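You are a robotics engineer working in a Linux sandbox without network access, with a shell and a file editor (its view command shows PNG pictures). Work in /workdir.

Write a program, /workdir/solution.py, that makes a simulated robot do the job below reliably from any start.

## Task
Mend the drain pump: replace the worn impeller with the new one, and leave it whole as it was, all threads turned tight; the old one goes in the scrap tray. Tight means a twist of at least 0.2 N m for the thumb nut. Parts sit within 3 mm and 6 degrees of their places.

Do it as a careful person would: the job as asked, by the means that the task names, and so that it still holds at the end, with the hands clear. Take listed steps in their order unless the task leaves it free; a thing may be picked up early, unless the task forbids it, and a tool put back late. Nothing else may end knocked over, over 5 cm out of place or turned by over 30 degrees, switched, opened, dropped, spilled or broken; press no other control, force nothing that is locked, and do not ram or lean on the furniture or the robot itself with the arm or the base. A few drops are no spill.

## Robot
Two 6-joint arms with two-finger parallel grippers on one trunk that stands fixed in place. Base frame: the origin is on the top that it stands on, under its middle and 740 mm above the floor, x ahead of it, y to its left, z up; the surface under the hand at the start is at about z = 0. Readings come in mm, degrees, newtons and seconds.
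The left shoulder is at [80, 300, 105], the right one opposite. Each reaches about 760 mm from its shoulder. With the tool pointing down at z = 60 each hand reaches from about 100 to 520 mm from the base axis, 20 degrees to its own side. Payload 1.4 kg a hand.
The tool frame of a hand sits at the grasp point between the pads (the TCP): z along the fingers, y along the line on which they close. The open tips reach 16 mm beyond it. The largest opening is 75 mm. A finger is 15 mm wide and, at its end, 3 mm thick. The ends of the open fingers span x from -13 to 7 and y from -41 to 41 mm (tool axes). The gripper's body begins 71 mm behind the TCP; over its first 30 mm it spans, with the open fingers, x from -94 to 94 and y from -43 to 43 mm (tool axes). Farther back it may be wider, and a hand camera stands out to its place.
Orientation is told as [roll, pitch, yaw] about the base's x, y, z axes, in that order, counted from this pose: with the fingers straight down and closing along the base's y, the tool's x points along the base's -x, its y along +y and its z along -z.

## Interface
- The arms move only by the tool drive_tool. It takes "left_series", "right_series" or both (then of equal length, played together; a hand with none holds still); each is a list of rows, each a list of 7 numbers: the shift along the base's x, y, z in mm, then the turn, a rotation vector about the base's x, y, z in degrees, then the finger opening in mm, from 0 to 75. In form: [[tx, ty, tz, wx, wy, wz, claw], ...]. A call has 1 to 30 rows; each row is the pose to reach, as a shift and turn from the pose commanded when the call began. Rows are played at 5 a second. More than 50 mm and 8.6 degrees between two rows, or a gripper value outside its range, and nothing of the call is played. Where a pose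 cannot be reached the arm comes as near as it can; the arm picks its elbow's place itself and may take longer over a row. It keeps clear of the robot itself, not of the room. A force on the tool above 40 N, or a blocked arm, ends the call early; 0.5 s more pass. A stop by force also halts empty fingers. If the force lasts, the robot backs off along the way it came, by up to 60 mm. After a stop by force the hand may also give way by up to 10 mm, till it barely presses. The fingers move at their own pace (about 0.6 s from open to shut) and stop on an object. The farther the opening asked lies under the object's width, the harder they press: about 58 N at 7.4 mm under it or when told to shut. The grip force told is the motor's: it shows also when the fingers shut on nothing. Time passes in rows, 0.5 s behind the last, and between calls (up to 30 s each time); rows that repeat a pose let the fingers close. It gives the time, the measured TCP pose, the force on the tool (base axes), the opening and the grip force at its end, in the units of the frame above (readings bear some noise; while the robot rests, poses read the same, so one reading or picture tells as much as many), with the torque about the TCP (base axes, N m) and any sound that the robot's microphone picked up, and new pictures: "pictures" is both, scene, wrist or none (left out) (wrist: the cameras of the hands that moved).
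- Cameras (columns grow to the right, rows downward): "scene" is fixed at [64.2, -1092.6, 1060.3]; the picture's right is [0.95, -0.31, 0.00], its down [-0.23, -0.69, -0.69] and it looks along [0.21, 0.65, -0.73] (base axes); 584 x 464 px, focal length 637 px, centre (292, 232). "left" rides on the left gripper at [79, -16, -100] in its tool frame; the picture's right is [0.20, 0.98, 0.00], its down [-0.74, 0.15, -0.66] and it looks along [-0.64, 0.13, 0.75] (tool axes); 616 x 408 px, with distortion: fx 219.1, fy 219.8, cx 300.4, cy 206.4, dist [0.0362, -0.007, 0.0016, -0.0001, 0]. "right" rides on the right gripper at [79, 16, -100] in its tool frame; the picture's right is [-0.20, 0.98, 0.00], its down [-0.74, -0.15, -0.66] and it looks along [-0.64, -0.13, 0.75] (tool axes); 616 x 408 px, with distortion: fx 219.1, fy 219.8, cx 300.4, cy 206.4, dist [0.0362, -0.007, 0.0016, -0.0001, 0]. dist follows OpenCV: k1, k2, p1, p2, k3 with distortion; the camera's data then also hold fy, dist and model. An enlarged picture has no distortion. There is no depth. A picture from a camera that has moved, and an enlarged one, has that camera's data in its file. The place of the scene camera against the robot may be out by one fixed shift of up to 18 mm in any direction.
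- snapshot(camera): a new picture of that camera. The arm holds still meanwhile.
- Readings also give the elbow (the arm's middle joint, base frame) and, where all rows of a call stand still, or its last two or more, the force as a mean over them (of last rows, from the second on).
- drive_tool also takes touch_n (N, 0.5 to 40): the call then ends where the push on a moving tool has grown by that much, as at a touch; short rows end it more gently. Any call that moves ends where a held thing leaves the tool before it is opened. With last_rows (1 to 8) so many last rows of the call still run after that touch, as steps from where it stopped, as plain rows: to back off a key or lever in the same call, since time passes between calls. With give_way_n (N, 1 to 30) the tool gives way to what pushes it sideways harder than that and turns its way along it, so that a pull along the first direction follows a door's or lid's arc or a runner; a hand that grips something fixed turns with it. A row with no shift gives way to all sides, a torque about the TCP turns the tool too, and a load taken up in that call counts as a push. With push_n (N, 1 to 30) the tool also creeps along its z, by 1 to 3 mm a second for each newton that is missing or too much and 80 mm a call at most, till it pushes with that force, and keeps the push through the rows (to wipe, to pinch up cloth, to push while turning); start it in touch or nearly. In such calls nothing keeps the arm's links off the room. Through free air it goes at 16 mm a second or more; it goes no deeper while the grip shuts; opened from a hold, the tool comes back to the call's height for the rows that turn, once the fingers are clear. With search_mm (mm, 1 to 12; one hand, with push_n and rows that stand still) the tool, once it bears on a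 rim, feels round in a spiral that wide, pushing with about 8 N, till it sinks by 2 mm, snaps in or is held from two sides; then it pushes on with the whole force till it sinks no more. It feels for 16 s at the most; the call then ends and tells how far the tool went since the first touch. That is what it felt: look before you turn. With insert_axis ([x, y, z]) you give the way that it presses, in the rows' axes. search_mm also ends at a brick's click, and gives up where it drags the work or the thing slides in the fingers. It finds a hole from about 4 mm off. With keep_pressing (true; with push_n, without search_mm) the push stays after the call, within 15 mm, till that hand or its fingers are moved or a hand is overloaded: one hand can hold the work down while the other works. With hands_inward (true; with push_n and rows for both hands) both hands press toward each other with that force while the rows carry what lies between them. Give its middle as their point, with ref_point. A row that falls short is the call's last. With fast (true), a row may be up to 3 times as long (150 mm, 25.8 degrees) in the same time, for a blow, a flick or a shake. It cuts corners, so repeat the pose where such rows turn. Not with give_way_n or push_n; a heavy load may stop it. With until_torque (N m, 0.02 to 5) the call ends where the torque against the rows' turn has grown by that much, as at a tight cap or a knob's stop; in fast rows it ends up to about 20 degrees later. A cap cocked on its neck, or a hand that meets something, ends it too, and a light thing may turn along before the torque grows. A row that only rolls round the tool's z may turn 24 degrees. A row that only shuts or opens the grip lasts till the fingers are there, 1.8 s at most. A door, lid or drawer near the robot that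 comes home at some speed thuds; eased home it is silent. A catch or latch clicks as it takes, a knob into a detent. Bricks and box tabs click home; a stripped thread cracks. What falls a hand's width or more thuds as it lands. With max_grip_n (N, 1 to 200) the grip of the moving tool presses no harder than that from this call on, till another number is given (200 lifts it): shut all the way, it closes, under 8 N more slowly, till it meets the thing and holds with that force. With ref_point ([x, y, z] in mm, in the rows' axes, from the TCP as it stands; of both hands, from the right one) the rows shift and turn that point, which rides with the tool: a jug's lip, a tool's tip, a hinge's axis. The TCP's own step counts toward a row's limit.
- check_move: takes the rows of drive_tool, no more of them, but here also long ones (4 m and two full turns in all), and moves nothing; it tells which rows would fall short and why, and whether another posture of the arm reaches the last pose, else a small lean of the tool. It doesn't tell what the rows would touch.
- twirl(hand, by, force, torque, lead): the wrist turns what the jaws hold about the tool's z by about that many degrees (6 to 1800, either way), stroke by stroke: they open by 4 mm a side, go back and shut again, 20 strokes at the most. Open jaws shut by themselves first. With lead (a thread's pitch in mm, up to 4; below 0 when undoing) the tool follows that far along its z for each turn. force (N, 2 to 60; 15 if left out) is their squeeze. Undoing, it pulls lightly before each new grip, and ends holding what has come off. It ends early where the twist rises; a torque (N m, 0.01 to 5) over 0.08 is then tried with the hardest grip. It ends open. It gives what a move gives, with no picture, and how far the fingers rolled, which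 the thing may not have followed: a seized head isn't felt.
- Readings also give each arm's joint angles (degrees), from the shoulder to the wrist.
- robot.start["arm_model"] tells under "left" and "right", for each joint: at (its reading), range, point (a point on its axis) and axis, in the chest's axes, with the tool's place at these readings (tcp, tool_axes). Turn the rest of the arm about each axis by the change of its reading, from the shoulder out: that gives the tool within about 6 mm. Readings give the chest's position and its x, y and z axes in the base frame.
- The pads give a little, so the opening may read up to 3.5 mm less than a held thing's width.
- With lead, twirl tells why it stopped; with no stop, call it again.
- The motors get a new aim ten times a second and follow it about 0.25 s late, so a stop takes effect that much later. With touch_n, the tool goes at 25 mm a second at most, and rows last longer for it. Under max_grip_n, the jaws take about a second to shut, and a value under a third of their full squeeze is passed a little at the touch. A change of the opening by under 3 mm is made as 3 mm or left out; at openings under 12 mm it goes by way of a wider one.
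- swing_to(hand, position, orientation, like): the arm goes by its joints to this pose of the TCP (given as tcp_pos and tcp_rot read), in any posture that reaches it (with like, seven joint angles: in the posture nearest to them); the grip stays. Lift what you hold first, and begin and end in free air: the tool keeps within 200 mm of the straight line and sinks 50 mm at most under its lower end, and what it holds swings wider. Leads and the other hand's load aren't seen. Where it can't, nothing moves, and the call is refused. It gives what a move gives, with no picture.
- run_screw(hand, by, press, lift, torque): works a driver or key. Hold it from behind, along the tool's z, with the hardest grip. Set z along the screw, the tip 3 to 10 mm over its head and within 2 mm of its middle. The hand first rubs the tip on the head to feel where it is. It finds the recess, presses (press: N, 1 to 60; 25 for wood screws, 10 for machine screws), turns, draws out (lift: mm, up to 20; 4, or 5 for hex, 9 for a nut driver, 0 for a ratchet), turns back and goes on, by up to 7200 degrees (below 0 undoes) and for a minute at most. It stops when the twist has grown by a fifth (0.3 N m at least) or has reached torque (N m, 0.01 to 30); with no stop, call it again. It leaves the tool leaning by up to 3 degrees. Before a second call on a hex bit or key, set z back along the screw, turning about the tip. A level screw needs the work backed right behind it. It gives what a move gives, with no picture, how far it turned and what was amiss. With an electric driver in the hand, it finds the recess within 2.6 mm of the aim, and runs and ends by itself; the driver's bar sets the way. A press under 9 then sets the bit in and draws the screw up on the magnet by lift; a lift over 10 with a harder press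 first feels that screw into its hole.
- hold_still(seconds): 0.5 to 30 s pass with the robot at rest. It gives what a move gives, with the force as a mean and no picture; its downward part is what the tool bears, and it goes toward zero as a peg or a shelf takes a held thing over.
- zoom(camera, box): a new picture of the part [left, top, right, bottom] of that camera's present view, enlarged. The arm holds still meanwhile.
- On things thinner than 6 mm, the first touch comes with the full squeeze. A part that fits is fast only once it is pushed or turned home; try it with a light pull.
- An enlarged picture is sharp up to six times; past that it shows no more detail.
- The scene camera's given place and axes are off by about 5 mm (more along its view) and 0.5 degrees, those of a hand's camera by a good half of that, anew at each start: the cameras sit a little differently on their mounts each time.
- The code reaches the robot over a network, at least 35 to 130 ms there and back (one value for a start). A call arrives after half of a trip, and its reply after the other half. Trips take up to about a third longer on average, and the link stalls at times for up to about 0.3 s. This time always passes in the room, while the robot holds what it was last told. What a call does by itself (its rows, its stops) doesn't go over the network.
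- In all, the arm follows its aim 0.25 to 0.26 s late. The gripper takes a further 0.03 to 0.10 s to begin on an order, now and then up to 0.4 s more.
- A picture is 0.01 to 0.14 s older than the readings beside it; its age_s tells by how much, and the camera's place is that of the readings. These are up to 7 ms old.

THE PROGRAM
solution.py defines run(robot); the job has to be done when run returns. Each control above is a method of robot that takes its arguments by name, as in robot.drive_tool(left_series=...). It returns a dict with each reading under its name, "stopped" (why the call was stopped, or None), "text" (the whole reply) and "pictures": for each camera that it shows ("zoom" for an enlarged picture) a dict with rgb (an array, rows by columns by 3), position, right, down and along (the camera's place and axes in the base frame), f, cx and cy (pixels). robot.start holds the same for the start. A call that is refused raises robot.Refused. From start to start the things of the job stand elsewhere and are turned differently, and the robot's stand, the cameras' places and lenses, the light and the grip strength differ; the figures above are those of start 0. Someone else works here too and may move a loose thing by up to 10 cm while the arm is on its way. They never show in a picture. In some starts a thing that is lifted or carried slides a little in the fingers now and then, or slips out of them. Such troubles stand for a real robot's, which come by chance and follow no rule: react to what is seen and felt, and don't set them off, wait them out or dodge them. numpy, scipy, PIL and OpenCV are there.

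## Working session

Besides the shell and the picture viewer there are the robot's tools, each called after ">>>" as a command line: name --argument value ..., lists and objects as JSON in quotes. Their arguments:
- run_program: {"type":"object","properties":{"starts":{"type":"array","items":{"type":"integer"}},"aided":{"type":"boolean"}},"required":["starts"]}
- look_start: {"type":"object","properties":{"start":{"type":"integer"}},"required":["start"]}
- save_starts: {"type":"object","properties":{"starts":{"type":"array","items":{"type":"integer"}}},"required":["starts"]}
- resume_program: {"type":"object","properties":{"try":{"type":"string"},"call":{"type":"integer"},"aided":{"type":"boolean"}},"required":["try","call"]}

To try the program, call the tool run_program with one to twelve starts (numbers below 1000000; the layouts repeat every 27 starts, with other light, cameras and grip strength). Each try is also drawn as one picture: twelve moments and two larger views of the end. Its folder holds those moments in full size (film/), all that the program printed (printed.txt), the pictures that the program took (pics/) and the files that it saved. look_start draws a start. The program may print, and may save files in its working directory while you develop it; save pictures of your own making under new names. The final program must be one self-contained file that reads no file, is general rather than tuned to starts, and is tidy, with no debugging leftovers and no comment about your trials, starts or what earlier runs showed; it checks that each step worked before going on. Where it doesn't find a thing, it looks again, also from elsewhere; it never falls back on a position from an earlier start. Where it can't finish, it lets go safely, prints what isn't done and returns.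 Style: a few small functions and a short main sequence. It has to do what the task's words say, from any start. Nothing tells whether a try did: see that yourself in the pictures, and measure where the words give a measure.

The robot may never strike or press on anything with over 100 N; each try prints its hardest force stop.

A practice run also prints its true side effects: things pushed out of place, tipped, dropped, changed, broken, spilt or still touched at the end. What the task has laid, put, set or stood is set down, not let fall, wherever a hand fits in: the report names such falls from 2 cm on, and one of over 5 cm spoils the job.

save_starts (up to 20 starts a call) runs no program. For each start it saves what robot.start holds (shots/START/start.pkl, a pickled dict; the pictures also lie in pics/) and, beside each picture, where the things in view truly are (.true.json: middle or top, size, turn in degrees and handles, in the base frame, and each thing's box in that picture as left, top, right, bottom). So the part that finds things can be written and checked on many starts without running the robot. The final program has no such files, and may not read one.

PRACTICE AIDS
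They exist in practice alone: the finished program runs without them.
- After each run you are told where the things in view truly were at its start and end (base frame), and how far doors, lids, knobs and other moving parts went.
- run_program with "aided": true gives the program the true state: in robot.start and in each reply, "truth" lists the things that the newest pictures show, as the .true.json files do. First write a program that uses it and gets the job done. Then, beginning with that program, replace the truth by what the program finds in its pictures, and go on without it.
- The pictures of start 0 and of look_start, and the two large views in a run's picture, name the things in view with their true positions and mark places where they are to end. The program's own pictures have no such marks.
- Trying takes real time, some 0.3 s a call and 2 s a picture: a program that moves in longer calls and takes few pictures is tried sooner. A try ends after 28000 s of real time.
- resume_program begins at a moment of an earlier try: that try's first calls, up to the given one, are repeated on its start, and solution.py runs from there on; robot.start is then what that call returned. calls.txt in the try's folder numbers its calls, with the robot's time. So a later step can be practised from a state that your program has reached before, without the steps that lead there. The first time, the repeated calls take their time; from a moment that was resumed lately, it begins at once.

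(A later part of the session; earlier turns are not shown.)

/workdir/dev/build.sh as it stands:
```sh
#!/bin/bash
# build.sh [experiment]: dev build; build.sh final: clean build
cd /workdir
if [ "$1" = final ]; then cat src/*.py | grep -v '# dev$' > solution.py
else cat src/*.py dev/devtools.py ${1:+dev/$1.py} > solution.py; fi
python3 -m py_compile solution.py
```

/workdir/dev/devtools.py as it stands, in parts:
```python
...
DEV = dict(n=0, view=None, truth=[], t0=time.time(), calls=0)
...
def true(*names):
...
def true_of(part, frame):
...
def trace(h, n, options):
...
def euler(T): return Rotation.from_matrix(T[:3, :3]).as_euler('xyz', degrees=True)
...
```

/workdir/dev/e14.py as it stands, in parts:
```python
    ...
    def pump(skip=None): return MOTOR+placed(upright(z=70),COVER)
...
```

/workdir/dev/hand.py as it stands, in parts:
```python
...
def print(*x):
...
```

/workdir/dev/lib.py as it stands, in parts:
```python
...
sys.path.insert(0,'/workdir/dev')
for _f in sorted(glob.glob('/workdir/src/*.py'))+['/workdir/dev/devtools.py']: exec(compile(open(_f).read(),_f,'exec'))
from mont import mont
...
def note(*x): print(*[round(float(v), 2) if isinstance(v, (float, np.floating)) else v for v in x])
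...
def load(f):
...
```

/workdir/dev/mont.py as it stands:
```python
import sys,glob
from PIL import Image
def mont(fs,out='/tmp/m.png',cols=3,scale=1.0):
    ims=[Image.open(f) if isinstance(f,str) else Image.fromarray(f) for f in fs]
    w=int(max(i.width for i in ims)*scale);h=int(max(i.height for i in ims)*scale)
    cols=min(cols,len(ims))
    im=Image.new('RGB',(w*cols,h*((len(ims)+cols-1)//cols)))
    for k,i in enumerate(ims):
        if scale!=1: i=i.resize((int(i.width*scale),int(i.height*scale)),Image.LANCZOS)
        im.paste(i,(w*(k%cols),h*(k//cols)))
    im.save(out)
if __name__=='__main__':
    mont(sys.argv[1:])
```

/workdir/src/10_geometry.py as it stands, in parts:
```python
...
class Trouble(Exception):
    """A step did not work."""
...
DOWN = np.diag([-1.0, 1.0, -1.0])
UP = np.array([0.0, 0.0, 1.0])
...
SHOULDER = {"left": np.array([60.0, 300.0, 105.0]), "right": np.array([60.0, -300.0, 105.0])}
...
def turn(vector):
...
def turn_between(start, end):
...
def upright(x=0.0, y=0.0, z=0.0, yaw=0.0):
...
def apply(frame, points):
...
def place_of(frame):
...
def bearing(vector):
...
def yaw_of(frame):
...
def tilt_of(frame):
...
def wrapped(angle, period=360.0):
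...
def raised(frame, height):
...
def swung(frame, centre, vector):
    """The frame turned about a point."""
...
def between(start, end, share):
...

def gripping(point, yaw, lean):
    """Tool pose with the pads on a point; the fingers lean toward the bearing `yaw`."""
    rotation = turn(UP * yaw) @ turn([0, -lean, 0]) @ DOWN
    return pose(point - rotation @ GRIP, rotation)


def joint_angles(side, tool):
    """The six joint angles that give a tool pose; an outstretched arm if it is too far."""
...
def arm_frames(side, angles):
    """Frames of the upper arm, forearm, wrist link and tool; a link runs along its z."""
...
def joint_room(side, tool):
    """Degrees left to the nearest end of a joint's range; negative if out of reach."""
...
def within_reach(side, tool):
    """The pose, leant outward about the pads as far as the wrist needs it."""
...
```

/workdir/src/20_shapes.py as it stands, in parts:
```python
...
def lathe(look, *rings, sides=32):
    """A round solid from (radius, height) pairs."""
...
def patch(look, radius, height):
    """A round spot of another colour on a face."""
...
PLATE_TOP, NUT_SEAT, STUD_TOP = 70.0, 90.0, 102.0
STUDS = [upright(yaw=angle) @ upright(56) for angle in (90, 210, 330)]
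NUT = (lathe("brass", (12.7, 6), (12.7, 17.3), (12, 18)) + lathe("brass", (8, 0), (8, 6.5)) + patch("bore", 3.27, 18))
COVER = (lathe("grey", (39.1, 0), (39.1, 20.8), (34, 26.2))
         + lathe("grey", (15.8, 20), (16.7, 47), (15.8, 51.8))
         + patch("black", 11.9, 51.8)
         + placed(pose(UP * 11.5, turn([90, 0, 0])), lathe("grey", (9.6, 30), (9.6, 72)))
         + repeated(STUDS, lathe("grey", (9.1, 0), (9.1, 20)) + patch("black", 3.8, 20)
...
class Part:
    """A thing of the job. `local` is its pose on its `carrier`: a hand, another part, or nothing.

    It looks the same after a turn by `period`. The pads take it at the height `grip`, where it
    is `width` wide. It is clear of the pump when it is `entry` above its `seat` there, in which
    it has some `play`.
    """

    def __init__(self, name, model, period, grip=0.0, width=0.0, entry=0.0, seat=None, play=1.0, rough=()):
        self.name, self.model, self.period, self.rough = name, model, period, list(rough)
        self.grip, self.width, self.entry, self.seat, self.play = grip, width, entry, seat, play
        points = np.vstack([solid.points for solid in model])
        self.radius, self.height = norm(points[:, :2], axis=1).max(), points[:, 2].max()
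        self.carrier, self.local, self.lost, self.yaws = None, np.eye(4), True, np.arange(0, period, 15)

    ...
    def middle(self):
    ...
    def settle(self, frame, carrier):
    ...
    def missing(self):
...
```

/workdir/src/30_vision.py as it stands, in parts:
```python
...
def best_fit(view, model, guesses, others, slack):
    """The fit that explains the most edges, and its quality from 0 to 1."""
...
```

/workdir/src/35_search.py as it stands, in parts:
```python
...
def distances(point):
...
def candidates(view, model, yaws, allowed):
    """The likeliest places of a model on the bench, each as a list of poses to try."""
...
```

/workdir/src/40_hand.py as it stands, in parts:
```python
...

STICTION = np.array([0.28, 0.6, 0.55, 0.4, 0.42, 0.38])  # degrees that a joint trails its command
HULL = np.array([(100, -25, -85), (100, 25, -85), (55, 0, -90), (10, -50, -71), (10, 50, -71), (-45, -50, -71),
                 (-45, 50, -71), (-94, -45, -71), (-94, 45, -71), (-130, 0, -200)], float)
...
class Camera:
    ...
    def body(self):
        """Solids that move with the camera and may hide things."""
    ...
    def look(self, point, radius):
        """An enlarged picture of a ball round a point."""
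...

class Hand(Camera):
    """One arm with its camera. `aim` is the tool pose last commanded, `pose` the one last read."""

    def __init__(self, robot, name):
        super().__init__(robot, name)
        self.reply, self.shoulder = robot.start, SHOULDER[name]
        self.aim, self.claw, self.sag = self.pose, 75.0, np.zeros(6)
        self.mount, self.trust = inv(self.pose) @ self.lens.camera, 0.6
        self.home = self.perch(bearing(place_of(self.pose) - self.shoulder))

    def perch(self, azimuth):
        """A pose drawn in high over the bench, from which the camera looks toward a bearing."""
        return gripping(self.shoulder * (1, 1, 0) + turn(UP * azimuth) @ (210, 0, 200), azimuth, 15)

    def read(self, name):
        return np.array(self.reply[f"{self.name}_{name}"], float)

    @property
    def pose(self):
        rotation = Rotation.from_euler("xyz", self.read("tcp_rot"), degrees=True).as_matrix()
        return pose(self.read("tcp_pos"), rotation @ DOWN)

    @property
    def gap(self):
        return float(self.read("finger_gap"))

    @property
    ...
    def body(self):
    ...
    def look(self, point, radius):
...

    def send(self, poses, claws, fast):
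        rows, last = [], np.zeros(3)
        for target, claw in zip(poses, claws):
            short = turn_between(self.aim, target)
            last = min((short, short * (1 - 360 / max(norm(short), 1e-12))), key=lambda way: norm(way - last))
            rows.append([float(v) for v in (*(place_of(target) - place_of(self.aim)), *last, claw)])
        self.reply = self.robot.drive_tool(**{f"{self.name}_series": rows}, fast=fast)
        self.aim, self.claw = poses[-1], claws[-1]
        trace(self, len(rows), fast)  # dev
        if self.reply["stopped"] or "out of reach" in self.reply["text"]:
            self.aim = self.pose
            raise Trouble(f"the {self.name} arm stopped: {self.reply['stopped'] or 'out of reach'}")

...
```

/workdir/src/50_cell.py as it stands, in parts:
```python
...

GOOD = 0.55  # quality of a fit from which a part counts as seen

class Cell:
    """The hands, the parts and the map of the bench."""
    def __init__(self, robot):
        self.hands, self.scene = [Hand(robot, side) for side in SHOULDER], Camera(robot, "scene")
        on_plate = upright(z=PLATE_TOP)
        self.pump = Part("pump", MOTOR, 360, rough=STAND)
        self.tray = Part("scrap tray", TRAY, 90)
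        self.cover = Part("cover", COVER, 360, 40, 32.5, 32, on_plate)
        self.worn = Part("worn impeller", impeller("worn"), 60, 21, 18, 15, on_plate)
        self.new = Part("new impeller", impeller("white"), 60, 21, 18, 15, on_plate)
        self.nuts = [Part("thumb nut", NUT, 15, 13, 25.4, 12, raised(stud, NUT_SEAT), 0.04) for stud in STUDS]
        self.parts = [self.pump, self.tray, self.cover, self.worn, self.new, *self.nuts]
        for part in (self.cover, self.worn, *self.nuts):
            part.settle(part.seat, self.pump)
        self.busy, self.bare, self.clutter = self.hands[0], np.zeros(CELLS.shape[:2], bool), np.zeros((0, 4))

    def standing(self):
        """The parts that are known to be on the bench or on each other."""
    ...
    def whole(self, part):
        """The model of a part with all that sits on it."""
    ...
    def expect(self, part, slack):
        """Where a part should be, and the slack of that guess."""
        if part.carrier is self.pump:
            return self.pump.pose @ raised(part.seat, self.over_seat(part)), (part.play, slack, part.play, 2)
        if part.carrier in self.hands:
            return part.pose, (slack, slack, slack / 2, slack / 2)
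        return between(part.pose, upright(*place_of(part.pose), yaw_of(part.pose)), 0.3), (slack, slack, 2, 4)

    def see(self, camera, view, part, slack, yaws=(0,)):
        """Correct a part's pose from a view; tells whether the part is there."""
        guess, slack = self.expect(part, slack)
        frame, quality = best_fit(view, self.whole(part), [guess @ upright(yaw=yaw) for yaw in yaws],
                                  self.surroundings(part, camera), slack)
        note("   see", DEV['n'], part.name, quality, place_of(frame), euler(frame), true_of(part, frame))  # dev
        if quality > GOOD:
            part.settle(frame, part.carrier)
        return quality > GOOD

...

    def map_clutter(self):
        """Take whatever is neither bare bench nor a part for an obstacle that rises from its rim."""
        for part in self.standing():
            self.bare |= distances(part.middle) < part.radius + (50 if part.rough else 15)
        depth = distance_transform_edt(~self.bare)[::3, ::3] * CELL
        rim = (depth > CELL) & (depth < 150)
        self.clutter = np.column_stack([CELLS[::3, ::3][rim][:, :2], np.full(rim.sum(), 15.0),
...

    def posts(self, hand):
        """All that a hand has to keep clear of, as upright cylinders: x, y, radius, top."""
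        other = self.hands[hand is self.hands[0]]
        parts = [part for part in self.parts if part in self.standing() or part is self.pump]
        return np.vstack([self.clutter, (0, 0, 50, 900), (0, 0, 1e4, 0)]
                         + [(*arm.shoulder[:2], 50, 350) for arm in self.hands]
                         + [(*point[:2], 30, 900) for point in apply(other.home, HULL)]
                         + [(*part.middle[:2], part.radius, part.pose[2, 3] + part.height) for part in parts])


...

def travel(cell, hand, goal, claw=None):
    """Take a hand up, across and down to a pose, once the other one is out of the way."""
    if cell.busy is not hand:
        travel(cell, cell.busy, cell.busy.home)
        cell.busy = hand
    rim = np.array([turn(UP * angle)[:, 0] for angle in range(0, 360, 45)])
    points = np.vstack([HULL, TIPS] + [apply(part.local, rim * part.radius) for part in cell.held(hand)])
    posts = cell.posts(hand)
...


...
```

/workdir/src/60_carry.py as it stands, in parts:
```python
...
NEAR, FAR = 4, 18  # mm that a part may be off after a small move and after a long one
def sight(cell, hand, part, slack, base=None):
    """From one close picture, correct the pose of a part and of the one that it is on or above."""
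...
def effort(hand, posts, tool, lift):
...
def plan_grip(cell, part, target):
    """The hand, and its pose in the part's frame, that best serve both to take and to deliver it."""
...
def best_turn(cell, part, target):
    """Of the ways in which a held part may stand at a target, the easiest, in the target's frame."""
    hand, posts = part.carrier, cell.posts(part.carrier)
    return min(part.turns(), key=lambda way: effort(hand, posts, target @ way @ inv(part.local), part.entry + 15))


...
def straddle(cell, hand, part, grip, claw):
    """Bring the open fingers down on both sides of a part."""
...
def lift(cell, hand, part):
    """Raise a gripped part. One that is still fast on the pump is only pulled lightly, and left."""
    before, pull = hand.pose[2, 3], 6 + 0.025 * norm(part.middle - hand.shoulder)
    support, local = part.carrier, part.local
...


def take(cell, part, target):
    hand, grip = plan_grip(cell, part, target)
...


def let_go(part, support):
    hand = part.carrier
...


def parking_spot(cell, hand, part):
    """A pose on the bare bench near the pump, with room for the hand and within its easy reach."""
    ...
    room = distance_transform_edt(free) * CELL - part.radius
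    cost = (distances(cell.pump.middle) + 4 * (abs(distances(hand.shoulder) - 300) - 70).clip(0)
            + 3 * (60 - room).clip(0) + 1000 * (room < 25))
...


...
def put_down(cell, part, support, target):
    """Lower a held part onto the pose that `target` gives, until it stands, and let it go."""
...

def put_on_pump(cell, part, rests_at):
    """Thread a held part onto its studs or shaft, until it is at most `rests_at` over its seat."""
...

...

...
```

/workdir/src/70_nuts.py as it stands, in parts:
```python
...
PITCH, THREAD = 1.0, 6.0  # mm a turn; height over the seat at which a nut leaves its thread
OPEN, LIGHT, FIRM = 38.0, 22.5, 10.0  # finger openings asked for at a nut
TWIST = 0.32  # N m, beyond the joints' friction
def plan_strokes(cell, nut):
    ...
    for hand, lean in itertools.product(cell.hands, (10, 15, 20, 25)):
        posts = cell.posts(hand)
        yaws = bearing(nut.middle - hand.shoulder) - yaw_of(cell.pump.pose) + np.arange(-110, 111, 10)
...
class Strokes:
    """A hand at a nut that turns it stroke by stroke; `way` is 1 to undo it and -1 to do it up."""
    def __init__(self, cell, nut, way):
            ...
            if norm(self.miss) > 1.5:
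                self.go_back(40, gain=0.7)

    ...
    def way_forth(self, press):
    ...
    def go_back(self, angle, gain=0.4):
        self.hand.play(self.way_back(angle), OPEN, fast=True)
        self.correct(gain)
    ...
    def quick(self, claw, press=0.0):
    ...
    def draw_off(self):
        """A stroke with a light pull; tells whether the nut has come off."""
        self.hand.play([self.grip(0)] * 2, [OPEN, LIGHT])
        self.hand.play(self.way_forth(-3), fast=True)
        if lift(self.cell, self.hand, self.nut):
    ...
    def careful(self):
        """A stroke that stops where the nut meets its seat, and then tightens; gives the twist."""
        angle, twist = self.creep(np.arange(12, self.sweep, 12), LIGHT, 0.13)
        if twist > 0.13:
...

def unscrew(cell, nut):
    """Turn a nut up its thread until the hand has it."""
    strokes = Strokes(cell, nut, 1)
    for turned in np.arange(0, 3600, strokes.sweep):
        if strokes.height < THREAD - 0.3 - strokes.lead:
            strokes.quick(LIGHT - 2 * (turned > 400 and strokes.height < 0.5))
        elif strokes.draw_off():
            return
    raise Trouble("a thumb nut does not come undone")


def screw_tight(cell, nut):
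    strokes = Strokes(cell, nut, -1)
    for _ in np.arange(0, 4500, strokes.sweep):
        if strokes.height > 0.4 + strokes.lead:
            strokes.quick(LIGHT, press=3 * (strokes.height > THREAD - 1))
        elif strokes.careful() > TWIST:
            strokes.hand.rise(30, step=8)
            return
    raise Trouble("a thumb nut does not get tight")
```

```bash
cd /workdir && grep -h -A1 -E '^STEP|  lift' runs/028_start5/log.txt | grep -E '^STEP|  lift' | head -60; python3 - <<'E'
import pickle
s=pickle.load(open('shots/0/start.pkl','rb'))
for j in s['arm_model']['left']['joints'] if 'joints' in s['arm_model']['left'] else s['arm_model']['left']: print(j)
E
grep -v '^    \.' runs/028_start10/log.txt | sed -n 1,400p | cut -c1-190 | grep -E 'stroke|STEP|lift|miss|TROUBLE' | head -120
```

```text
STEP study cover call 32 62
STEP park thumb nut call 34 69
STEP park thumb nut call 89 362
  lift 1.6
  lift 1.6
  lift 17.1
STEP park thumb nut call 136 491
STEP park thumb nut call 198 803
  lift 14.3
STEP park thumb nut call 252 1010
STEP park thumb nut call 276 1045
  lift 2.3
  lift 2.1
  lift 16.9
STEP park thumb nut call 376 1344
STEP park cover call 376 1344
  lift 8.2
STEP park cover call 580 1627
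STEP study worn impeller call 580 1627
STEP scrap worn impeller call 582 1631
  lift 12.9
STEP mount new impeller call 606 1673
  lift 5.0
STEP mount cover call 640 1738
at
range
point
axis
slides
tcp
tool_axes
STEP study cover call 25 41
STEP park thumb nut call 28 48
 strokes [40, 'left', 10, -147, 53]
  miss [ -1.4   2.5 -29.9] 0.86 [0. 0. 0. 0. 0. 0.]
  miss [-1.1 -1.   2.8] 0.49 [-1.9 -3.8 -1.4  1.   1.2 -1.7]
  miss [ 0.4 -0.1 -0.6] 0.49 [-0.9 -1.2 -2.5  1.7 -0.6  0.8]
  stroke -0.39 [-0.2 -7.1  0.8] 0.02 [(302, 135, 51, 21, 0)] (282, 187, 99, 21, 0) 66
  stroke -0.35 [3.  2.8 0.6] 0.05 [(302, 135, 51, 21, 0)] (282, 187, 99, 21, 0) 70
  stroke -0.34 [ 1.2  4.  -0.4] 0.07 [(302, 135, 51, 21, 0)] (282, 187, 99, 21, 0) 75
  stroke -0.31 [-1.2  0.4 -0.3] 0.06 [(302, 135, 51, 21, 0)] (282, 187, 99, 21, 0) 79
  stroke -0.06 [-1.9 -1.1  0. ] 0.05 [(302, 135, 51, 21, 0)] (282, 187, 99, -151, 0) 101
  stroke 0.51 [-0.6 -1.2  0.5] 0.07 [(302, 135, 51, 21, 0)] (282, 187, 100, 46, 0) 122
  stroke 1.02 [-0.6  0.8  0.4] 0.04 [(302, 135, 51, 22, 0)] (281, 187, 101, -117, 0) 143
  stroke 1.46 [ 1.4 -0.9 -0.1] 0.08 [(302, 135, 51, 22, 0)] (281, 187, 101, 84, 0) 158
  stroke 1.91 [-0.8 -0.4  0.3] 0.07 [(302, 135, 51, 22, 0)] (281, 187, 102, -76, 0) 169
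  stroke 2.69 [-0.8  0.5 -0. ] 0.04 [(302, 135, 51, 22, 0)] (281, 187, 102, 120, 0) 187
  stroke 3.26 [-0.2  0.   0.2] 0.05 [(302, 135, 51, 22, 0)] (281, 187, 103, -38, 0) 205
  stroke 3.78 [ 0.2  0.7 -0.1] 0.06 [(302, 135, 51, 22, 0)] (281, 187, 103, 160, 0) 225
  stroke 4.22 [-0.2 -0.  -0.3] 0.09 [(302, 135, 51, 22, 0)] (281, 187, 104, -1, 0) 244
  stroke 4.82 [ 0.8  0.1 -0.3] 0.06 [(301, 136, 51, 22, 0)] (280, 188, 104, -161, 0) 259
  stroke 5.53 [-0.7 -0.1 -0.2] 0.04 [(301, 136, 51, 22, 0)] (281, 187, 105, 36, 0) 276
  lift 13.3
STEP park thumb nut call 84 343
 strokes [26, 'left', 10, -167, 33]
  miss [  6.9   1.9 -32.2] 1.05 [-0.5 -2.2 -2.   0.9 -2.   0.2]
  miss [ 0.6  1.5 -1.9] 0.46 [ 0.4 -0.7 -0.9 -0.5 -1.1  1.9]
  miss [-0.3 -1.9  2. ] 0.17 [-1.5 -0.1 -4.7  1.4 -0.4  0.5]
  miss [ 0.6  0.8 -1.8] 0.18 [-0.7  1.  -3.4  0.2 -0.4  1.6]
  stroke 0.27 [-3.4 -7.   0.3] 0.07 [(301, 136, 51, 22, 0)] (267, 91, 99, 22, 0) 367
  stroke 0.2 [ 3.8  3.4 -0.2] 0.04 [(301, 136, 51, 22, 0)] (267, 91, 99, 22, 0) 371
  stroke 0.17 [3.3 2.6 0.5] 0.08 [(301, 136, 51, 22, 0)] (267, 91, 99, 22, 0) 374
  stroke 0.19 [0.  0.9 0.6] 0.07 [(301, 136, 51, 22, 0)] (267, 91, 99, 22, 0) 377
  stroke 0.92 [-1.7 -2.9  1.6] 0.08 [(301, 136, 51, 22, 0)] (267, 91, 100, -137, 0) 398
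  stroke 1.32 [-0.1 -0.4  0.3] 0.07 [(301, 136, 51, 22, 0)] (267, 91, 100, 64, 0) 417
  stroke 1.86 [-1.  -0.3 -0.2] 0.04 [(301, 135, 51, 22, 0)] (267, 91, 101, -97, 0) 435
  stroke 2.43 [-0.6 -0.4  0.1] 0.02 [(301, 135, 51, 22, 0)] (267, 91, 101, 101, 0) 451
  stroke 3.05 [ 0.2  0.2 -0.1] 0.02 [(301, 135, 51, 22, 0)] (267, 91, 102, -60, 0) 460
  stroke 3.53 [ 0.2  0.3 -0.3] 0.02 [(301, 135, 51, 22, 0)] (267, 91, 102, 137, 0) 469
  stroke 4.1 [-0.1 -0.1 -0.4] 0.04 [(301, 135, 51, 23, 0)] (267, 90, 103, -23, 0) 487
  stroke 4.65 [-0.2 -0.2 -0.2] 0.05 [(301, 135, 51, 23, 0)] (267, 90, 103, 177, 0) 503
  stroke 5.19 [-0.5  0.4 -0.2] 0.05 [(301, 135, 51, 23, 0)] (267, 90, 104, 15, 0) 519
  lift 1.9
  stroke 5.74 [-0.9 -1.4  1.8] 0.1 [(301, 133, 51, 23, 0)] (267, 88, 105, -142, 0) 549
  lift 14.5
STEP park thumb nut call 142 593
 strokes [26, 'left', 10, -153, 47]
  miss [  1.7   8.  -35.2] 0.96 [-1.  -2.1 -4.   1.1 -1.8 -0.4]
  miss [-0.8  0.3 -2.1] 0.48 [-1.4  0.8 -4.2  1.2 -2.  -2. ]
  stroke 0.31 [-1.2 -7.5  0.5] 0.04 [(300, 133, 51, 23, 0)] (356, 127, 99, 23, 0) 605
  stroke -0.18 [ 2.3  4.4 -1. ] 0.06 [(300, 133, 51, 23, 0)] (356, 127, 99, 23, 0) 608
  stroke -0.27 [0.6 4.4 1.6] 0.07 [(300, 133, 51, 23, 0)] (356, 127, 99, 23, 0) 611
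  stroke -0.3 [1.2 2.  1.7] 0.08 [(300, 133, 51, 23, 0)] (356, 127, 99, 23, 0) 614
  stroke 0.09 [-1.6 -4.1  2. ] 0.05 [(300, 133, 51, 23, 0)] (356, 127, 99, -156, 0) 625
  stroke 0.44 [-0.6 -1.2  0.6] 0.04 [(300, 133, 51, 23, 0)] (356, 127, 100, 43, 0) 637
  stroke 0.84 [-1.  -0.1 -1.6] 0.05 [(300, 133, 51, 23, 0)] (356, 127, 101, -118, 0) 649
  stroke 1.13 [-0.4 -1.5 -1.7] 0.06 [(300, 133, 51, 23, 0)] (356, 126, 101, 81, 0) 665
  stroke 1.66 [ 0.  -0.1 -0.5] 0.07 [(300, 133, 51, 23, 0)] (356, 126, 102, -79, 0) 676
  stroke 2.08 [ 0.9 -1.  -0. ] 0.06 [(300, 133, 51, 23, 0)] (356, 126, 102, 117, 0) 684
  stroke 3.37 [1.  0.7 0.3] 0.04 [(300, 133, 51, 23, 0)] (356, 126, 103, -43, 0) 698
  stroke 3.82 [-0.2 -1.2 -1.3] 0.07 [(300, 133, 51, 23, 0)] (356, 126, 103, 156, 0) 706
  stroke 4.08 [ 1.1 -0.4 -1.4] 0.03 [(300, 133, 51, 23, 0)] (356, 126, 104, -5, 0) 715
  stroke 4.64 [0.2 0.6 1. ] 0.07 [(300, 133, 51, 23, 0)] (356, 126, 104, -164, 0) 727
  stroke 5.14 [-0.6 -0.8 -0.1] 0.02 [(300, 133, 51, 23, 0)] (356, 126, 105, 33, 0) 739
  stroke 5.41 [-0.8  0.7 -0.9] 0.03 [(300, 133, 51, 23, 0)] (356, 126, 105, -127, 0) 752
  lift 14.6
STEP park cover call 199 794
  miss [  2.    2.2 -24.8] 0.87 [-1.5 -0.6 -4.7  0.5 -2.7 -0.1]
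  miss [ 0.   3.  -1.6] 0.63 [-0.8 -0.2 -3.5  1.  -0.4 -0. ]
  miss [-0.7  0.3 -0.8] 0.25 [-1.4 -0.7 -2.1  1.3  0.2 -1.8]
  lift 6.6
TROUBLE the cover is not where it should be
TROUBLE the cover is not to be found
TROUBLE the cover is not to be found
STEP park cover call 335 1003
STEP study worn impeller call 335 1003
STEP scrap worn impeller call 338 1007
  miss [  2.5   0.4 -28.2] 0.74 [0. 0. 0. 0. 0. 0.]
  miss [-0.5 -1.4  0.1] 1.04 [-0.7  1.1 -2.7  1.2 -0.4 -0.1]
  miss [ 0.1 -0.3 -0.3] 0.64 [-0.6 -0.8 -0.2 -1.4 -1.4 -0.5]
  lift 6.3
```

```bash
cd /workdir && sed -n 1,5p runs/028_start5/calls.txt | cut -c1-250; grep -n -E 'snapshot|swing' runs/028_start5/calls.txt | head -20 | cut -c1-150; tail -3 runs/028_start5/calls.txt | cut -c1-200; grep -c zoom runs/028_start5/calls.txt;  grep -c drive_tool runs/028_start5/calls.txt; grep -c '^    \.\|^  !!' runs/028_start5/log.txt
```

```text
1 1.3 s drive_tool
2 2.9 s drive_tool
3 3.8 s swing_to
4 5.0 s drive_tool
5 8.0 s drive_tool
3:3 3.8 s swing_to
6:6 8.9 s swing_to
9:9 11.2 s snapshot
19:19 18.1 s snapshot
26:26 25.7 s snapshot
29:29 31.2 s snapshot
32:32 38.2 s snapshot
89:89 159.3 s swing_to
123:123 210.3 s snapshot
198:198 380.6 s swing_to
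240:240 477.9 s snapshot
276:276 522.7 s swing_to
333:333 639.5 s swing_to
335:335 640.6 s snapshot
338:338 647.0 s snapshot
341:341 651.4 s snapshot
345:345 654.6 s snapshot
348:348 661.9 s snapshot
350:350 664.1 s snapshot
352:352 667.0 s snapshot
855 1162.8 s zoom
856 1163.2 s zoom
857 1163.6 s zoom
383
362
379
```

```bash
cd /workdir && cp -r src /tmp/src_028 && python3 - <<'E'
import pickle,json
s=pickle.load(open('shots/0/start.pkl','rb'))
print(s['arm_model']['left']['range'])
for k in (13,19,1):
    for c in ('scene',):
        for x in json.load(open(f'shots/{k}/pics/000_{c}.true.json'))['things']: print(k,x['name'],x['centre'],x.get('size'),x['yaw'])
E
python3 dev/mont.py shots/13/pics/000_scene.png shots/19/pics/000_scene.png shots/10/pics/000_scene.png shots/24/pics/000_scene.png shots/16/pics/000_scene.png shots/5/pics/000_scene.png
```

```text
[[-148.0, 173.0], [-88.0, 118.0], [0.0, 0.0], [2.0, 175.0], [-88.0, 88.0], [2.0, 178.0], [-118.0, 118.0]]
13 drain pump motor [202.0, 23.0, 51.0] [170.0, 136.0, 102.0] -162.0
13 new impeller [167.0, -186.0, 12.0] [60.0, 60.0, 24.0] 140.0
13 pump cover [201.0, 26.0, 96.0] [114.0, 137.0, 52.0] -162.0
13 thumb nut [220.0, -30.0, 99.0] [26.0, 26.0, 18.0] -162.0
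13 thumb nut [239.0, 65.0, 99.0] [26.0, 26.0, 18.0] -162.0
13 thumb nut [147.0, 34.0, 99.0] [26.0, 26.0, 18.0] -162.0Traceback (most recent call last):
  File "<stdin>", line 6, in <module>
KeyError: 'centre'
```

View /tmp/m.png

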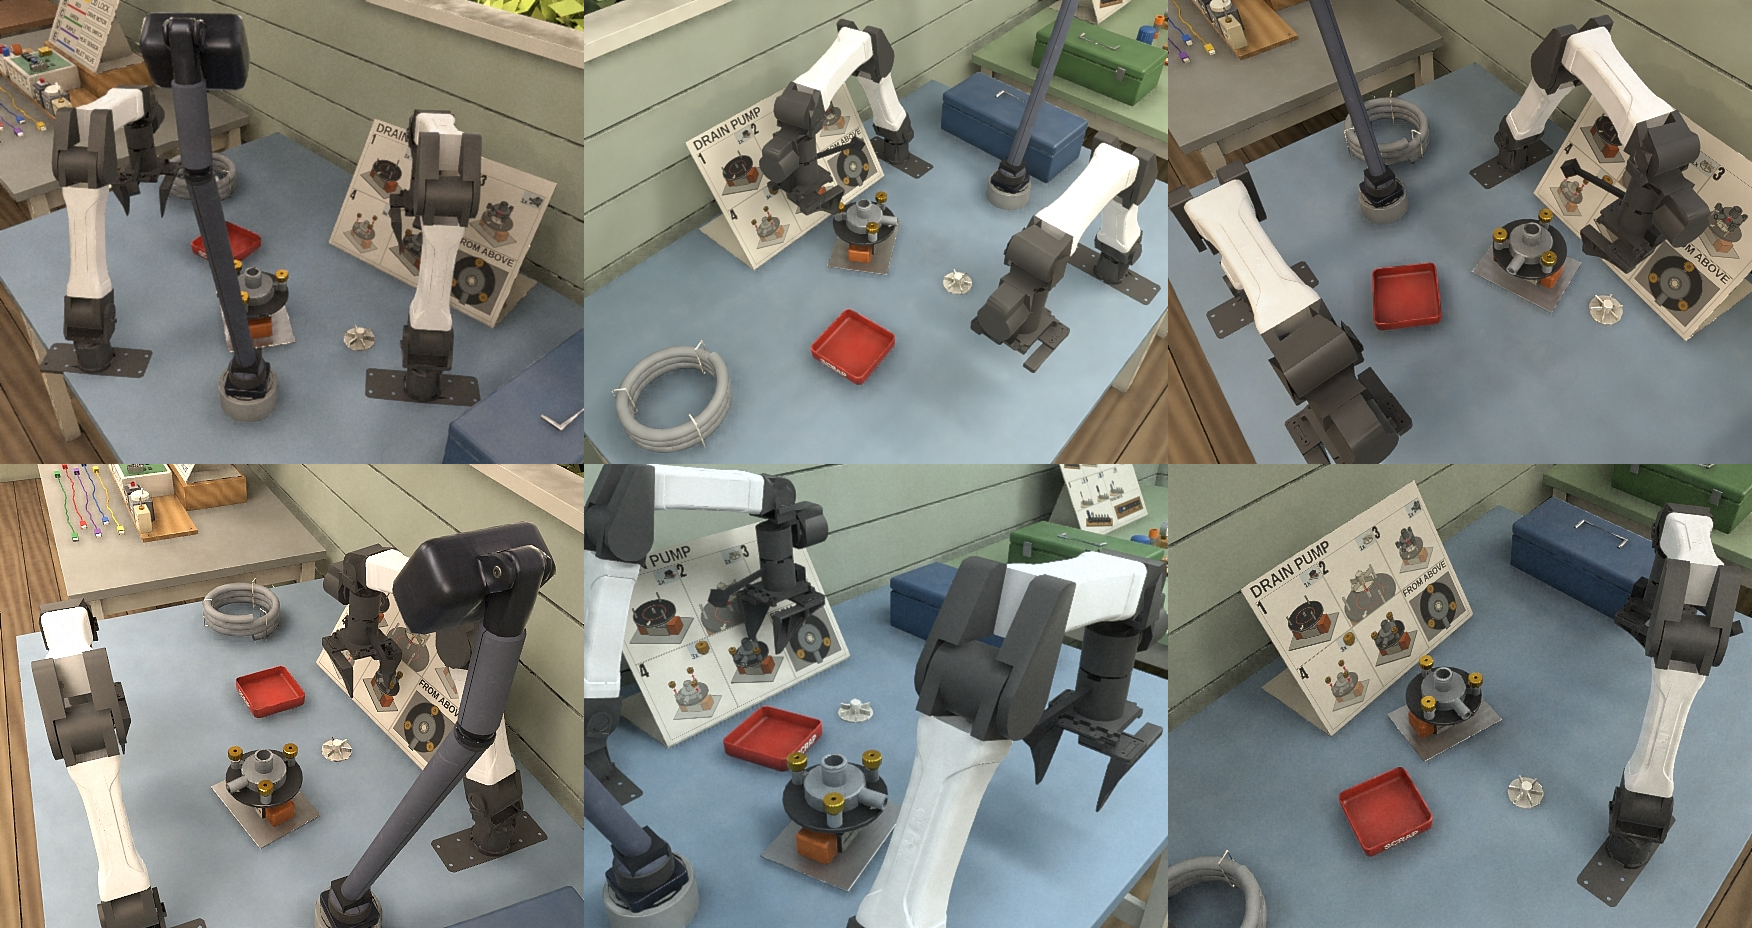

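```bash
cd /workdir
python3 - <<'E'
import re
def sub(f,a,b,n=1):
    s=open(f).read(); assert s.count(a)>=1,(f,a); assert n==0 or s.count(a)==n,(f,a,s.count(a)); open(f,'w').write(s.replace(a,b))
f='src/40_hand.py'
s=open(f).read()
i=s.index('class Hand(Camera):'); j=s.index('    def read(self')
s=s[:i]+'''class Hand(Camera):
    """One arm with its camera. The tool is meant to be at `aim`, is told `order`, and reads `pose`."""

    def __init__(self, robot, name):
        super().__init__(robot, name)
        self.reply, self.shoulder = robot.start, SHOULDER[name]
        self.aim = self.order = self.pose
        self.claw, self.sag, self.drag = 75.0, np.zeros(6), np.zeros(6)
        self.mount, self.trust = inv(self.pose) @ self.lens.camera, 0.6
        ahead = bearing(place_of(self.pose) - self.shoulder)
        self.home, self.rest = self.perch(ahead), self.perch(ahead, 260, 370, 70)

    def perch(self, azimuth, out=210, height=200, lean=15):
        """A pose drawn in high over the bench, from which the camera looks toward a bearing."""
        return gripping(self.shoulder * (1, 1, 0) + turn(UP * azimuth) @ (out, 0, height), azimuth, lean)

'''+s[j:]
i=s.index('    def send(self'); 
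s=s[:i]+'''    def head_for(self, tool):
        """Aim at a pose; gives the order for it, which allows for the joints' friction."""
        before, self.aim = joint_angles(self.name, self.aim), within_reach(self.name, tool)
        angles = joint_angles(self.name, self.aim)
        self.drag = np.clip(self.drag + (angles - before) / 0.08, -1, 1)
        return arm_frames(self.name, angles + self.sag + self.drag * STICTION)[-1]

    def send(self, orders, claws):
        rows, last, fast = [], np.zeros(3), False
        for before, order, claw in zip((self.order, *orders), orders, claws):
            short = turn_between(self.order, order)
            last = min((short, short * (1 - 360 / max(norm(short), 1e-12))), key=lambda way: norm(way - last))
            rows.append([float(v) for v in (*(place_of(order) - place_of(self.order)), *last, claw)])
            fast |= bool(norm(turn_between(before, order)) > 8 or norm(place_of(order) - place_of(before)) > 48)
        self.reply = self.robot.drive_tool(**{f"{self.name}_series": rows}, fast=fast)
        self.order, self.claw = orders[-1], claws[-1]
        trace(self, len(rows), fast)  # dev
        if self.reply["stopped"] or "out of reach" in self.reply["text"]:
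            self.aim = self.order = self.pose
            raise Trouble(f"the {self.name} arm stopped: {self.reply['stopped'] or 'out of reach'}")

    def play(self, targets, claws=None, step=35.0, swing=6.0):
        """Drive through poses, in straight rows of at most `step` mm and `swing` degrees."""
        rows, last = [], self.aim
        for target, claw in zip(targets, np.broadcast_to(self.claw if claws is None else claws, len(targets))):
            count = 1 + int(max(norm(place_of(target) - place_of(last)) / step, norm(turn_between(last, target)) / swing))
            rows += [(self.head_for(between(last, target, (i + 1) / count)), claw) for i in range(count)]
            last = target
        for first in range(0, len(rows), 30):
            self.send(*zip(*rows[first:first + 30]))

    def sync(self):
        """Order the present aim outright, since rows only shift whatever was ordered before."""
        angles = Rotation.from_matrix(self.aim[:3, :3] @ DOWN).as_euler("xyz", degrees=True)
        with contextlib.suppress(self.robot.Refused):
            self.reply = self.robot.swing_to(hand=self.name, position=place_of(self.aim).tolist(),
                                             orientation=angles.tolist(), like=self.read("joint angles").tolist())
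            self.order, self.sag = self.aim, np.zeros(6)
        trace(self, 0, "sync")  # dev

    def set_claw(self, claw):
        self.play([self.aim], claw)

    def rise(self, height, step=15.0):
        self.play([raised(self.aim, height)], step=step)

    def reach(self, goal):
        """Come down onto a pose with every joint on a known side of its friction, and learn the sag."""
        wanted = joint_angles(self.name, within_reach(self.name, goal))
        descent = wanted - joint_angles(self.name, raised(goal, 8))
        run_up = np.where(descent < -0.6, -1, 1) * np.maximum(abs(descent), (0.7, 1, 1, 1, 1, 1))
        self.play([arm_frames(self.name, wanted - share * run_up)[-1] for share in (1, 1, 0.7, 0.45, 0.25, 0.1, 0)])
        lag = np.clip(wanted - joint_angles(self.name, self.pose), -0.7, 0.7)
        self.sag = np.clip(self.sag + 0.7 * lag, -2, 2)

    def lower(self, most):
        """Go down in small steps until the hand is held up; tells by how much it lags then."""
        free = (self.pose - self.aim)[2, 3]
        for _ in range(int(most / 3)):
            self.rise(-3)
            held_up = (self.pose - self.aim)[2, 3] - free
            if held_up > 6:
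                break
        return held_up


'''
s=s.replace("np.array([0.28, 0.6, 0.55, 0.4, 0.42, 0.38])","np.array([0.26, 0.45, 0.5, 0.44, 0.46, 0.38])")
open(f,'w').write(s)

f='src/20_shapes.py'
sub(f,'''It is clear of the pump when it is `entry` above its `seat` there, in which
    it has some `play`.''','''It is clear of the pump when it is `entry` above its `seat` there.''')
sub(f,"seat=None, play=1.0, rough=()","seat=None, rough=()")
sub(f,"self.grip, self.width, self.entry, self.seat, self.play = grip, width, entry, seat, play","self.grip, self.width, self.entry, self.seat = grip, width, entry, seat")

f='src/10_geometry.py'
sub(f,'''def gripping(point''','''def slid_onto(axis, frame, point, eye):
    """The frame, shifted along the line of sight to a point until that point is nearest to an axis."""
    start, end = apply(inv(axis), [eye, point])[:, :2]
    return pose((point - eye) * (end @ (start - end)) / norm(start - end) ** 2) @ frame


def gripping(point''')

f='src/50_cell.py'
sub(f,"raised(stud, NUT_SEAT), 0.04)","raised(stud, NUT_SEAT))")
sub(f,"(part.play, slack, part.play, 2)","(1.5, slack, 1, 2)")
sub(f,'''        if quality > GOOD:
            part.settle(frame, part.carrier)
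''','''        if part in self.nuts and part.carrier is self.pump:
            frame = slid_onto(self.pump.pose @ part.seat, frame, apply(frame, UP * part.grip), place_of(view.camera))
        if quality > GOOD:
            part.settle(frame, part.carrier)
''')
sub(f,'''    def posts(self, hand):
        """All that a hand has to keep clear of, as upright cylinders: x, y, radius, top."""
        other = self.hands[hand is self.hands[0]]
''','''    def posts(self):
        """All that a hand has to keep clear of, as upright cylinders: x, y, radius, top."""
''')
sub(f,'''                         + [(*point[:2], 30, 900) for point in apply(other.home, HULL)]
''','')
sub(f,'''        travel(cell, cell.busy, cell.busy.home)
        cell.busy = hand
''','''        retire(cell)
        cell.busy = hand
    if np.allclose(hand.aim, hand.rest):
        hand.play([hand.home], swing=8)
''')
sub(f,'''def travel(cell''','''def retire(cell):
    """Take the busy hand up and out of the way."""
    if not np.allclose(cell.busy.aim, cell.busy.rest):
        travel(cell, cell.busy, cell.busy.home)
        cell.busy.play([cell.busy.rest], swing=8)


def travel(cell''')
sub(f,'''    travel(cell, cell.busy, cell.busy.home)
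    yield cell.scene''','''    retire(cell)
    yield cell.scene''')
for f in ('src/50_cell.py','src/60_carry.py','src/70_nuts.py'):
    s=open(f).read(); s=s.replace('cell.posts(hand)','cell.posts()').replace('cell.posts(part.carrier)','cell.posts()').replace('fast=True','swing=21'); open(f,'w').write(s)
sub('src/60_carry.py',"6 + 0.025 * norm(part.middle - hand.shoulder)","3.5 + 0.013 * norm(part.middle - hand.shoulder)")
E
sed -n '/def spot/,/return False/p' src/50_cell.py
```

```text
    def spot(self, camera, view, part):
        """Try the likeliest places in a view for a part that stands on the bench."""
        allowed = np.minimum(*(distances(hand.shoulder) for hand in self.hands)) < 680
        for other in self.standing():
            if other.name == part.name:
                allowed &= distances(other.middle) > 2.4 * part.radius
        for guesses in candidates(view, self.whole(part) + part.rough, part.yaws, allowed):
            close = camera.look(apply(guesses[0], UP * 0.7 * part.height), part.radius + 30)
            slack = max(12, 0.35 * part.radius)
            frame, quality = best_fit(close, self.whole(part), guesses, camera.body(), (slack, slack, 2, 8))
            note("   spot", DEV['n'], part.name, quality, place_of(frame), euler(frame), true_of(part, frame))  # dev
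            if quality > GOOD and abs(frame[2, 3]) < 40:
                part.settle(frame, None)
                return True
        return False
```

```bash
cd /workdir && cat > dev/ed.py <<'E'
def sub(f,a,b,n=1):
    f='/workdir/src/'+f+'.py'; s=open(f).read(); assert s.count(a)>=1,(f,a); assert n==0 or s.count(a)==n,(f,a,s.count(a)); open(f,'w').write(s.replace(a,b))
def cut(f,a,b,new):
    """replace from the start of a up to (not including) b"""
    f='/workdir/src/'+f+'.py'; s=open(f).read(); i=s.index(a); j=s.index(b,i+1) if b else len(s); open(f,'w').write(s[:i]+new+s[j:])
E
python3 - <<'E'
import sys; sys.path.insert(0,'dev')
from ed import *
sub('10_geometry','''def slid_onto(''','''def levelled(frame, centre):
    """The frame turned most of the way to the nearest attitude in which a part stands or lies."""
    axis, off = np.cross(frame[:3, 2], UP), wrapped(tilt_of(frame), 90)
    return swung(frame, centre, axis / (norm(axis) + 1e-9) * (off - np.clip(0.7 * off, -5, 5)))


def slid_onto(''')
sub('20_shapes','''NUT = (lathe("brass", (12.7, 6), (12.7, 17.3), (12, 18)) + lathe("brass", (8, 0), (8, 6.5)) + patch("bore", 3.27, 18))
''','''NUT = (lathe("brass", (12.7, 6), (12.7, 17.3), (12, 18)) + lathe("brass", (8, 0), (8, 6.5))
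       + patch("bore", 3.27, 18) + patch("bore", 3.27, -0.03))
NUT_LYING = [pose(UP * 18, turn([180, 0, 0]))] + [
    upright(yaw=yaw) @ pose((-11, 0, 12.7), turn([0, 90, 0])) for yaw in range(0, 360, 30)]
''')
cut('20_shapes','    It looks the same after','    @property\n    def known','''    It looks the same after a turn by `period`, and much the same in its `guises`. The pads take
    it at the height `grip`, where it is `width` wide. It is clear of the pump when it is `entry`
    above its `seat` there.
    """

    def __init__(self, name, model, period, grip=0.0, width=0.0, entry=0.0, seat=None, rough=(), guises=()):
        self.name, self.model, self.period, self.rough = name, model, period, list(rough)
        self.grip, self.width, self.entry, self.seat = grip, width, entry, seat
        points = np.vstack([solid.points for solid in model])
        self.radius, self.height = norm(points[:, :2], axis=1).max(), points[:, 2].max()
        self.carrier, self.local, self.lost = None, np.eye(4), True
        self.yaws, self.guises = np.arange(0, period, 15), [np.eye(4), *guises]

''')
sub('50_cell','32.5, 32, on_plate)','32.5, 32, on_plate, guises=[upright(yaw=120), upright(yaw=240)])')
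sub('50_cell','raised(stud, NUT_SEAT)) for stud in STUDS]','raised(stud, NUT_SEAT), guises=NUT_LYING)\n                     for stud in STUDS]')
sub('50_cell','between(part.pose, upright(*place_of(part.pose), yaw_of(part.pose)), 0.3)','levelled(part.pose, part.middle)')
cut('50_cell','    def spot(','    def map_clutter','''    def spot(self, camera, view, part):
        """Try the likeliest places in a view for a part that is on the bench."""
        eye, allowed = place_of(view.camera), np.minimum(*(distances(hand.shoulder) for hand in self.hands)) < 680
        for other in self.standing():
            if other.name == part.name:
                behind = eye + (other.middle - eye) * (eye[2] - part.grip) / (eye[2] - other.middle[2])
                allowed &= distances(behind) > 2.4 * part.radius
        for places in candidates(view, self.whole(part) + part.rough, part.yaws, allowed):
            close = camera.look(apply(places[0], UP * 0.7 * part.height), part.radius + 30)
            guesses = [place @ guise for place in places for guise in part.guises]
            frame, quality = best_fit(close, self.whole(part), guesses, camera.body(),
                                      (max(12, 0.35 * part.radius), 12, 2, 8))
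            note("   spot", DEV['n'], part.name, quality, place_of(frame), euler(frame), true_of(part, frame))  # dev
            if quality > SURE and abs(frame[2, 3]) < 50:
                part.settle(frame, None)
                return True
        return False

''')
sub('50_cell','GOOD = 0.55  # quality of a fit from which a part counts as seen','GOOD, SURE = 0.55, 0.65  # quality of a fit that confirms a part, and of one that finds it anew')

cut('60_carry','def take(','def let_go','''def pick(cell, hand, part, grip):
    """Grip a part with the tool at a pose in the part's frame, and lift it."""
    straddle(cell, hand, part, lambda: part.pose @ grip, part.width + 16)
    sight(cell, hand, part, NEAR)
    hand.set_claw(part.width - 5)
    if not hand.grips or abs(hand.gap - part.width) > 3.5:
        raise part.missing()
    if not lift(cell, hand, part):
        raise Trouble(f"the {part.name} does not come off")


''')
sub('60_carry','''def put_on_pump(''','''def tumble(cell, nut):
    """Take a nut that has fallen over and set it down upright, or else on its side and facing the hand."""
    posts, options, leans = cell.posts(), [], (-36, 0, 36)
    yaws = bearing(nut.pose[:3, 2]) + np.arange(0, 360, 180 if tilt_of(nut.pose) < 135 else 30)
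    for hand in cell.hands:
        spot = apply(parking_spot(cell, hand, nut), UP * nut.grip)
        picks, drops = ([(tool, effort(hand, posts, tool, 20)) for tool in tools] for tools in (
            [gripping(nut.middle, yaw, lean) for yaw in yaws for lean in leans],
            [gripping(spot, yaw, lean) for yaw in range(0, 360, 20) for lean in leans]))
        for (take_at, taking), (drop_at, dropping) in itertools.product(picks, drops):
            end = drop_at @ inv(take_at) @ nut.pose
            facing = end[:2, 2] @ (spot - hand.shoulder)[:2] / norm((spot - hand.shoulder)[:2])
            if abs(wrapped(tilt_of(end), 90)) < 27 and tilt_of(end) < 135:
                left_to_do = (60 + 20 * facing) * (tilt_of(end) > 45)
                options.append((taking + dropping + left_to_do, hand, inv(nut.pose) @ take_at, end))
    _, hand, grip, end = min(options, key=lambda option: option[0])
    note(" tumble", _, hand.name, tilt_of(nut.pose), tilt_of(end), joint_angles(hand.name, nut.pose @ grip))  # dev
    pick(cell, hand, nut, grip)
    put_down(cell, nut, None, lambda: end)


def take(cell, part, target):
    for _ in range(4):
        if tilt_of(part.pose) < 45:
            hand, grip = plan_grip(cell, part, target)
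            return pick(cell, hand, part, grip)
        tumble(cell, part)
    raise Trouble(f"the {part.name} does not stand up")


def put_on_pump(''')
sub('60_carry','cost = (distances(cell.pump.middle) + 4','cost = (distances(part.middle) + 4')
sub('70_nuts','self.go_back(40, gain=0.7)','self.go_back(self.sweep / 2, gain=0.7)')
cut('70_nuts','def unscrew(',None,'''def unscrew(cell, nut):
    """Turn a nut up its thread until the hand has it."""
    strokes = Strokes(cell, nut, 1)
    first = strokes.height
    for turned in np.arange(0, 3600, strokes.sweep):
        stuck = turned > 350 and strokes.height < first + 0.5
        if strokes.height < THREAD - 1.6 and turned < 2400:
            strokes.quick(LIGHT - stuck * turned / 250)
        elif strokes.draw_off():
            return
    raise Trouble("a thumb nut does not come undone")


def screw_tight(cell, nut):
    strokes = Strokes(cell, nut, -1)
    for _ in np.arange(0, 4500, strokes.sweep):
        if strokes.height > 1.1 + strokes.lead:
            strokes.quick(LIGHT, press=2 * (strokes.height > THREAD - 1))
        elif strokes.careful() > TWIST:
            strokes.hand.rise(30, step=8)
            return
    raise Trouble("a thumb nut does not get tight")


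''')
sub('70_nuts','np.arange(12, self.sweep, 12)','np.arange(20, self.sweep, 20)')
sub('70_nuts','self.way_forth(-3)','self.way_forth(-2)')
sub('80_main','    travel(cell, cell.busy, cell.busy.home)\n','    retire(cell)\n')
E
sed -i 's/    travel(cell, cell.busy, cell.busy.home)/    retire(cell)/' dev/devtools.py
cat > /tmp/t.py <<'E'
exec(open('dev/lib.py').read())
class F: start=pickle.load(open('/workdir/shots/19/start.pkl','rb'))
c=Cell(F)
for h in c.hands:
    print(joint_angles(h.name,h.rest), joint_room(h.name,h.rest))
    print([round(joint_room(h.name,between(h.home,h.rest,s)),1) for s in np.linspace(0,1,8)])
    print(apply(h.rest,HULL)[:,2].min())
E
python3 /tmp/t.py; dev/build.sh
```

```text
[ -0.9 -36.8  95.6  51.2  90.   -0. ] 33.76914860266861
[np.float64(2.4), np.float64(4.5), np.float64(7.3), np.float64(10.9), np.float64(15.3), np.float64(20.6), np.float64(26.8), np.float64(33.8)]
306.30124615245023
[ 14.  -36.8  95.6  51.2  90.   -0. ] 33.76914860266861
[np.float64(2.4), np.float64(4.5), np.float64(7.3), np.float64(10.9), np.float64(15.3), np.float64(20.6), np.float64(26.8), np.float64(33.8)]
306.30124615245023
```

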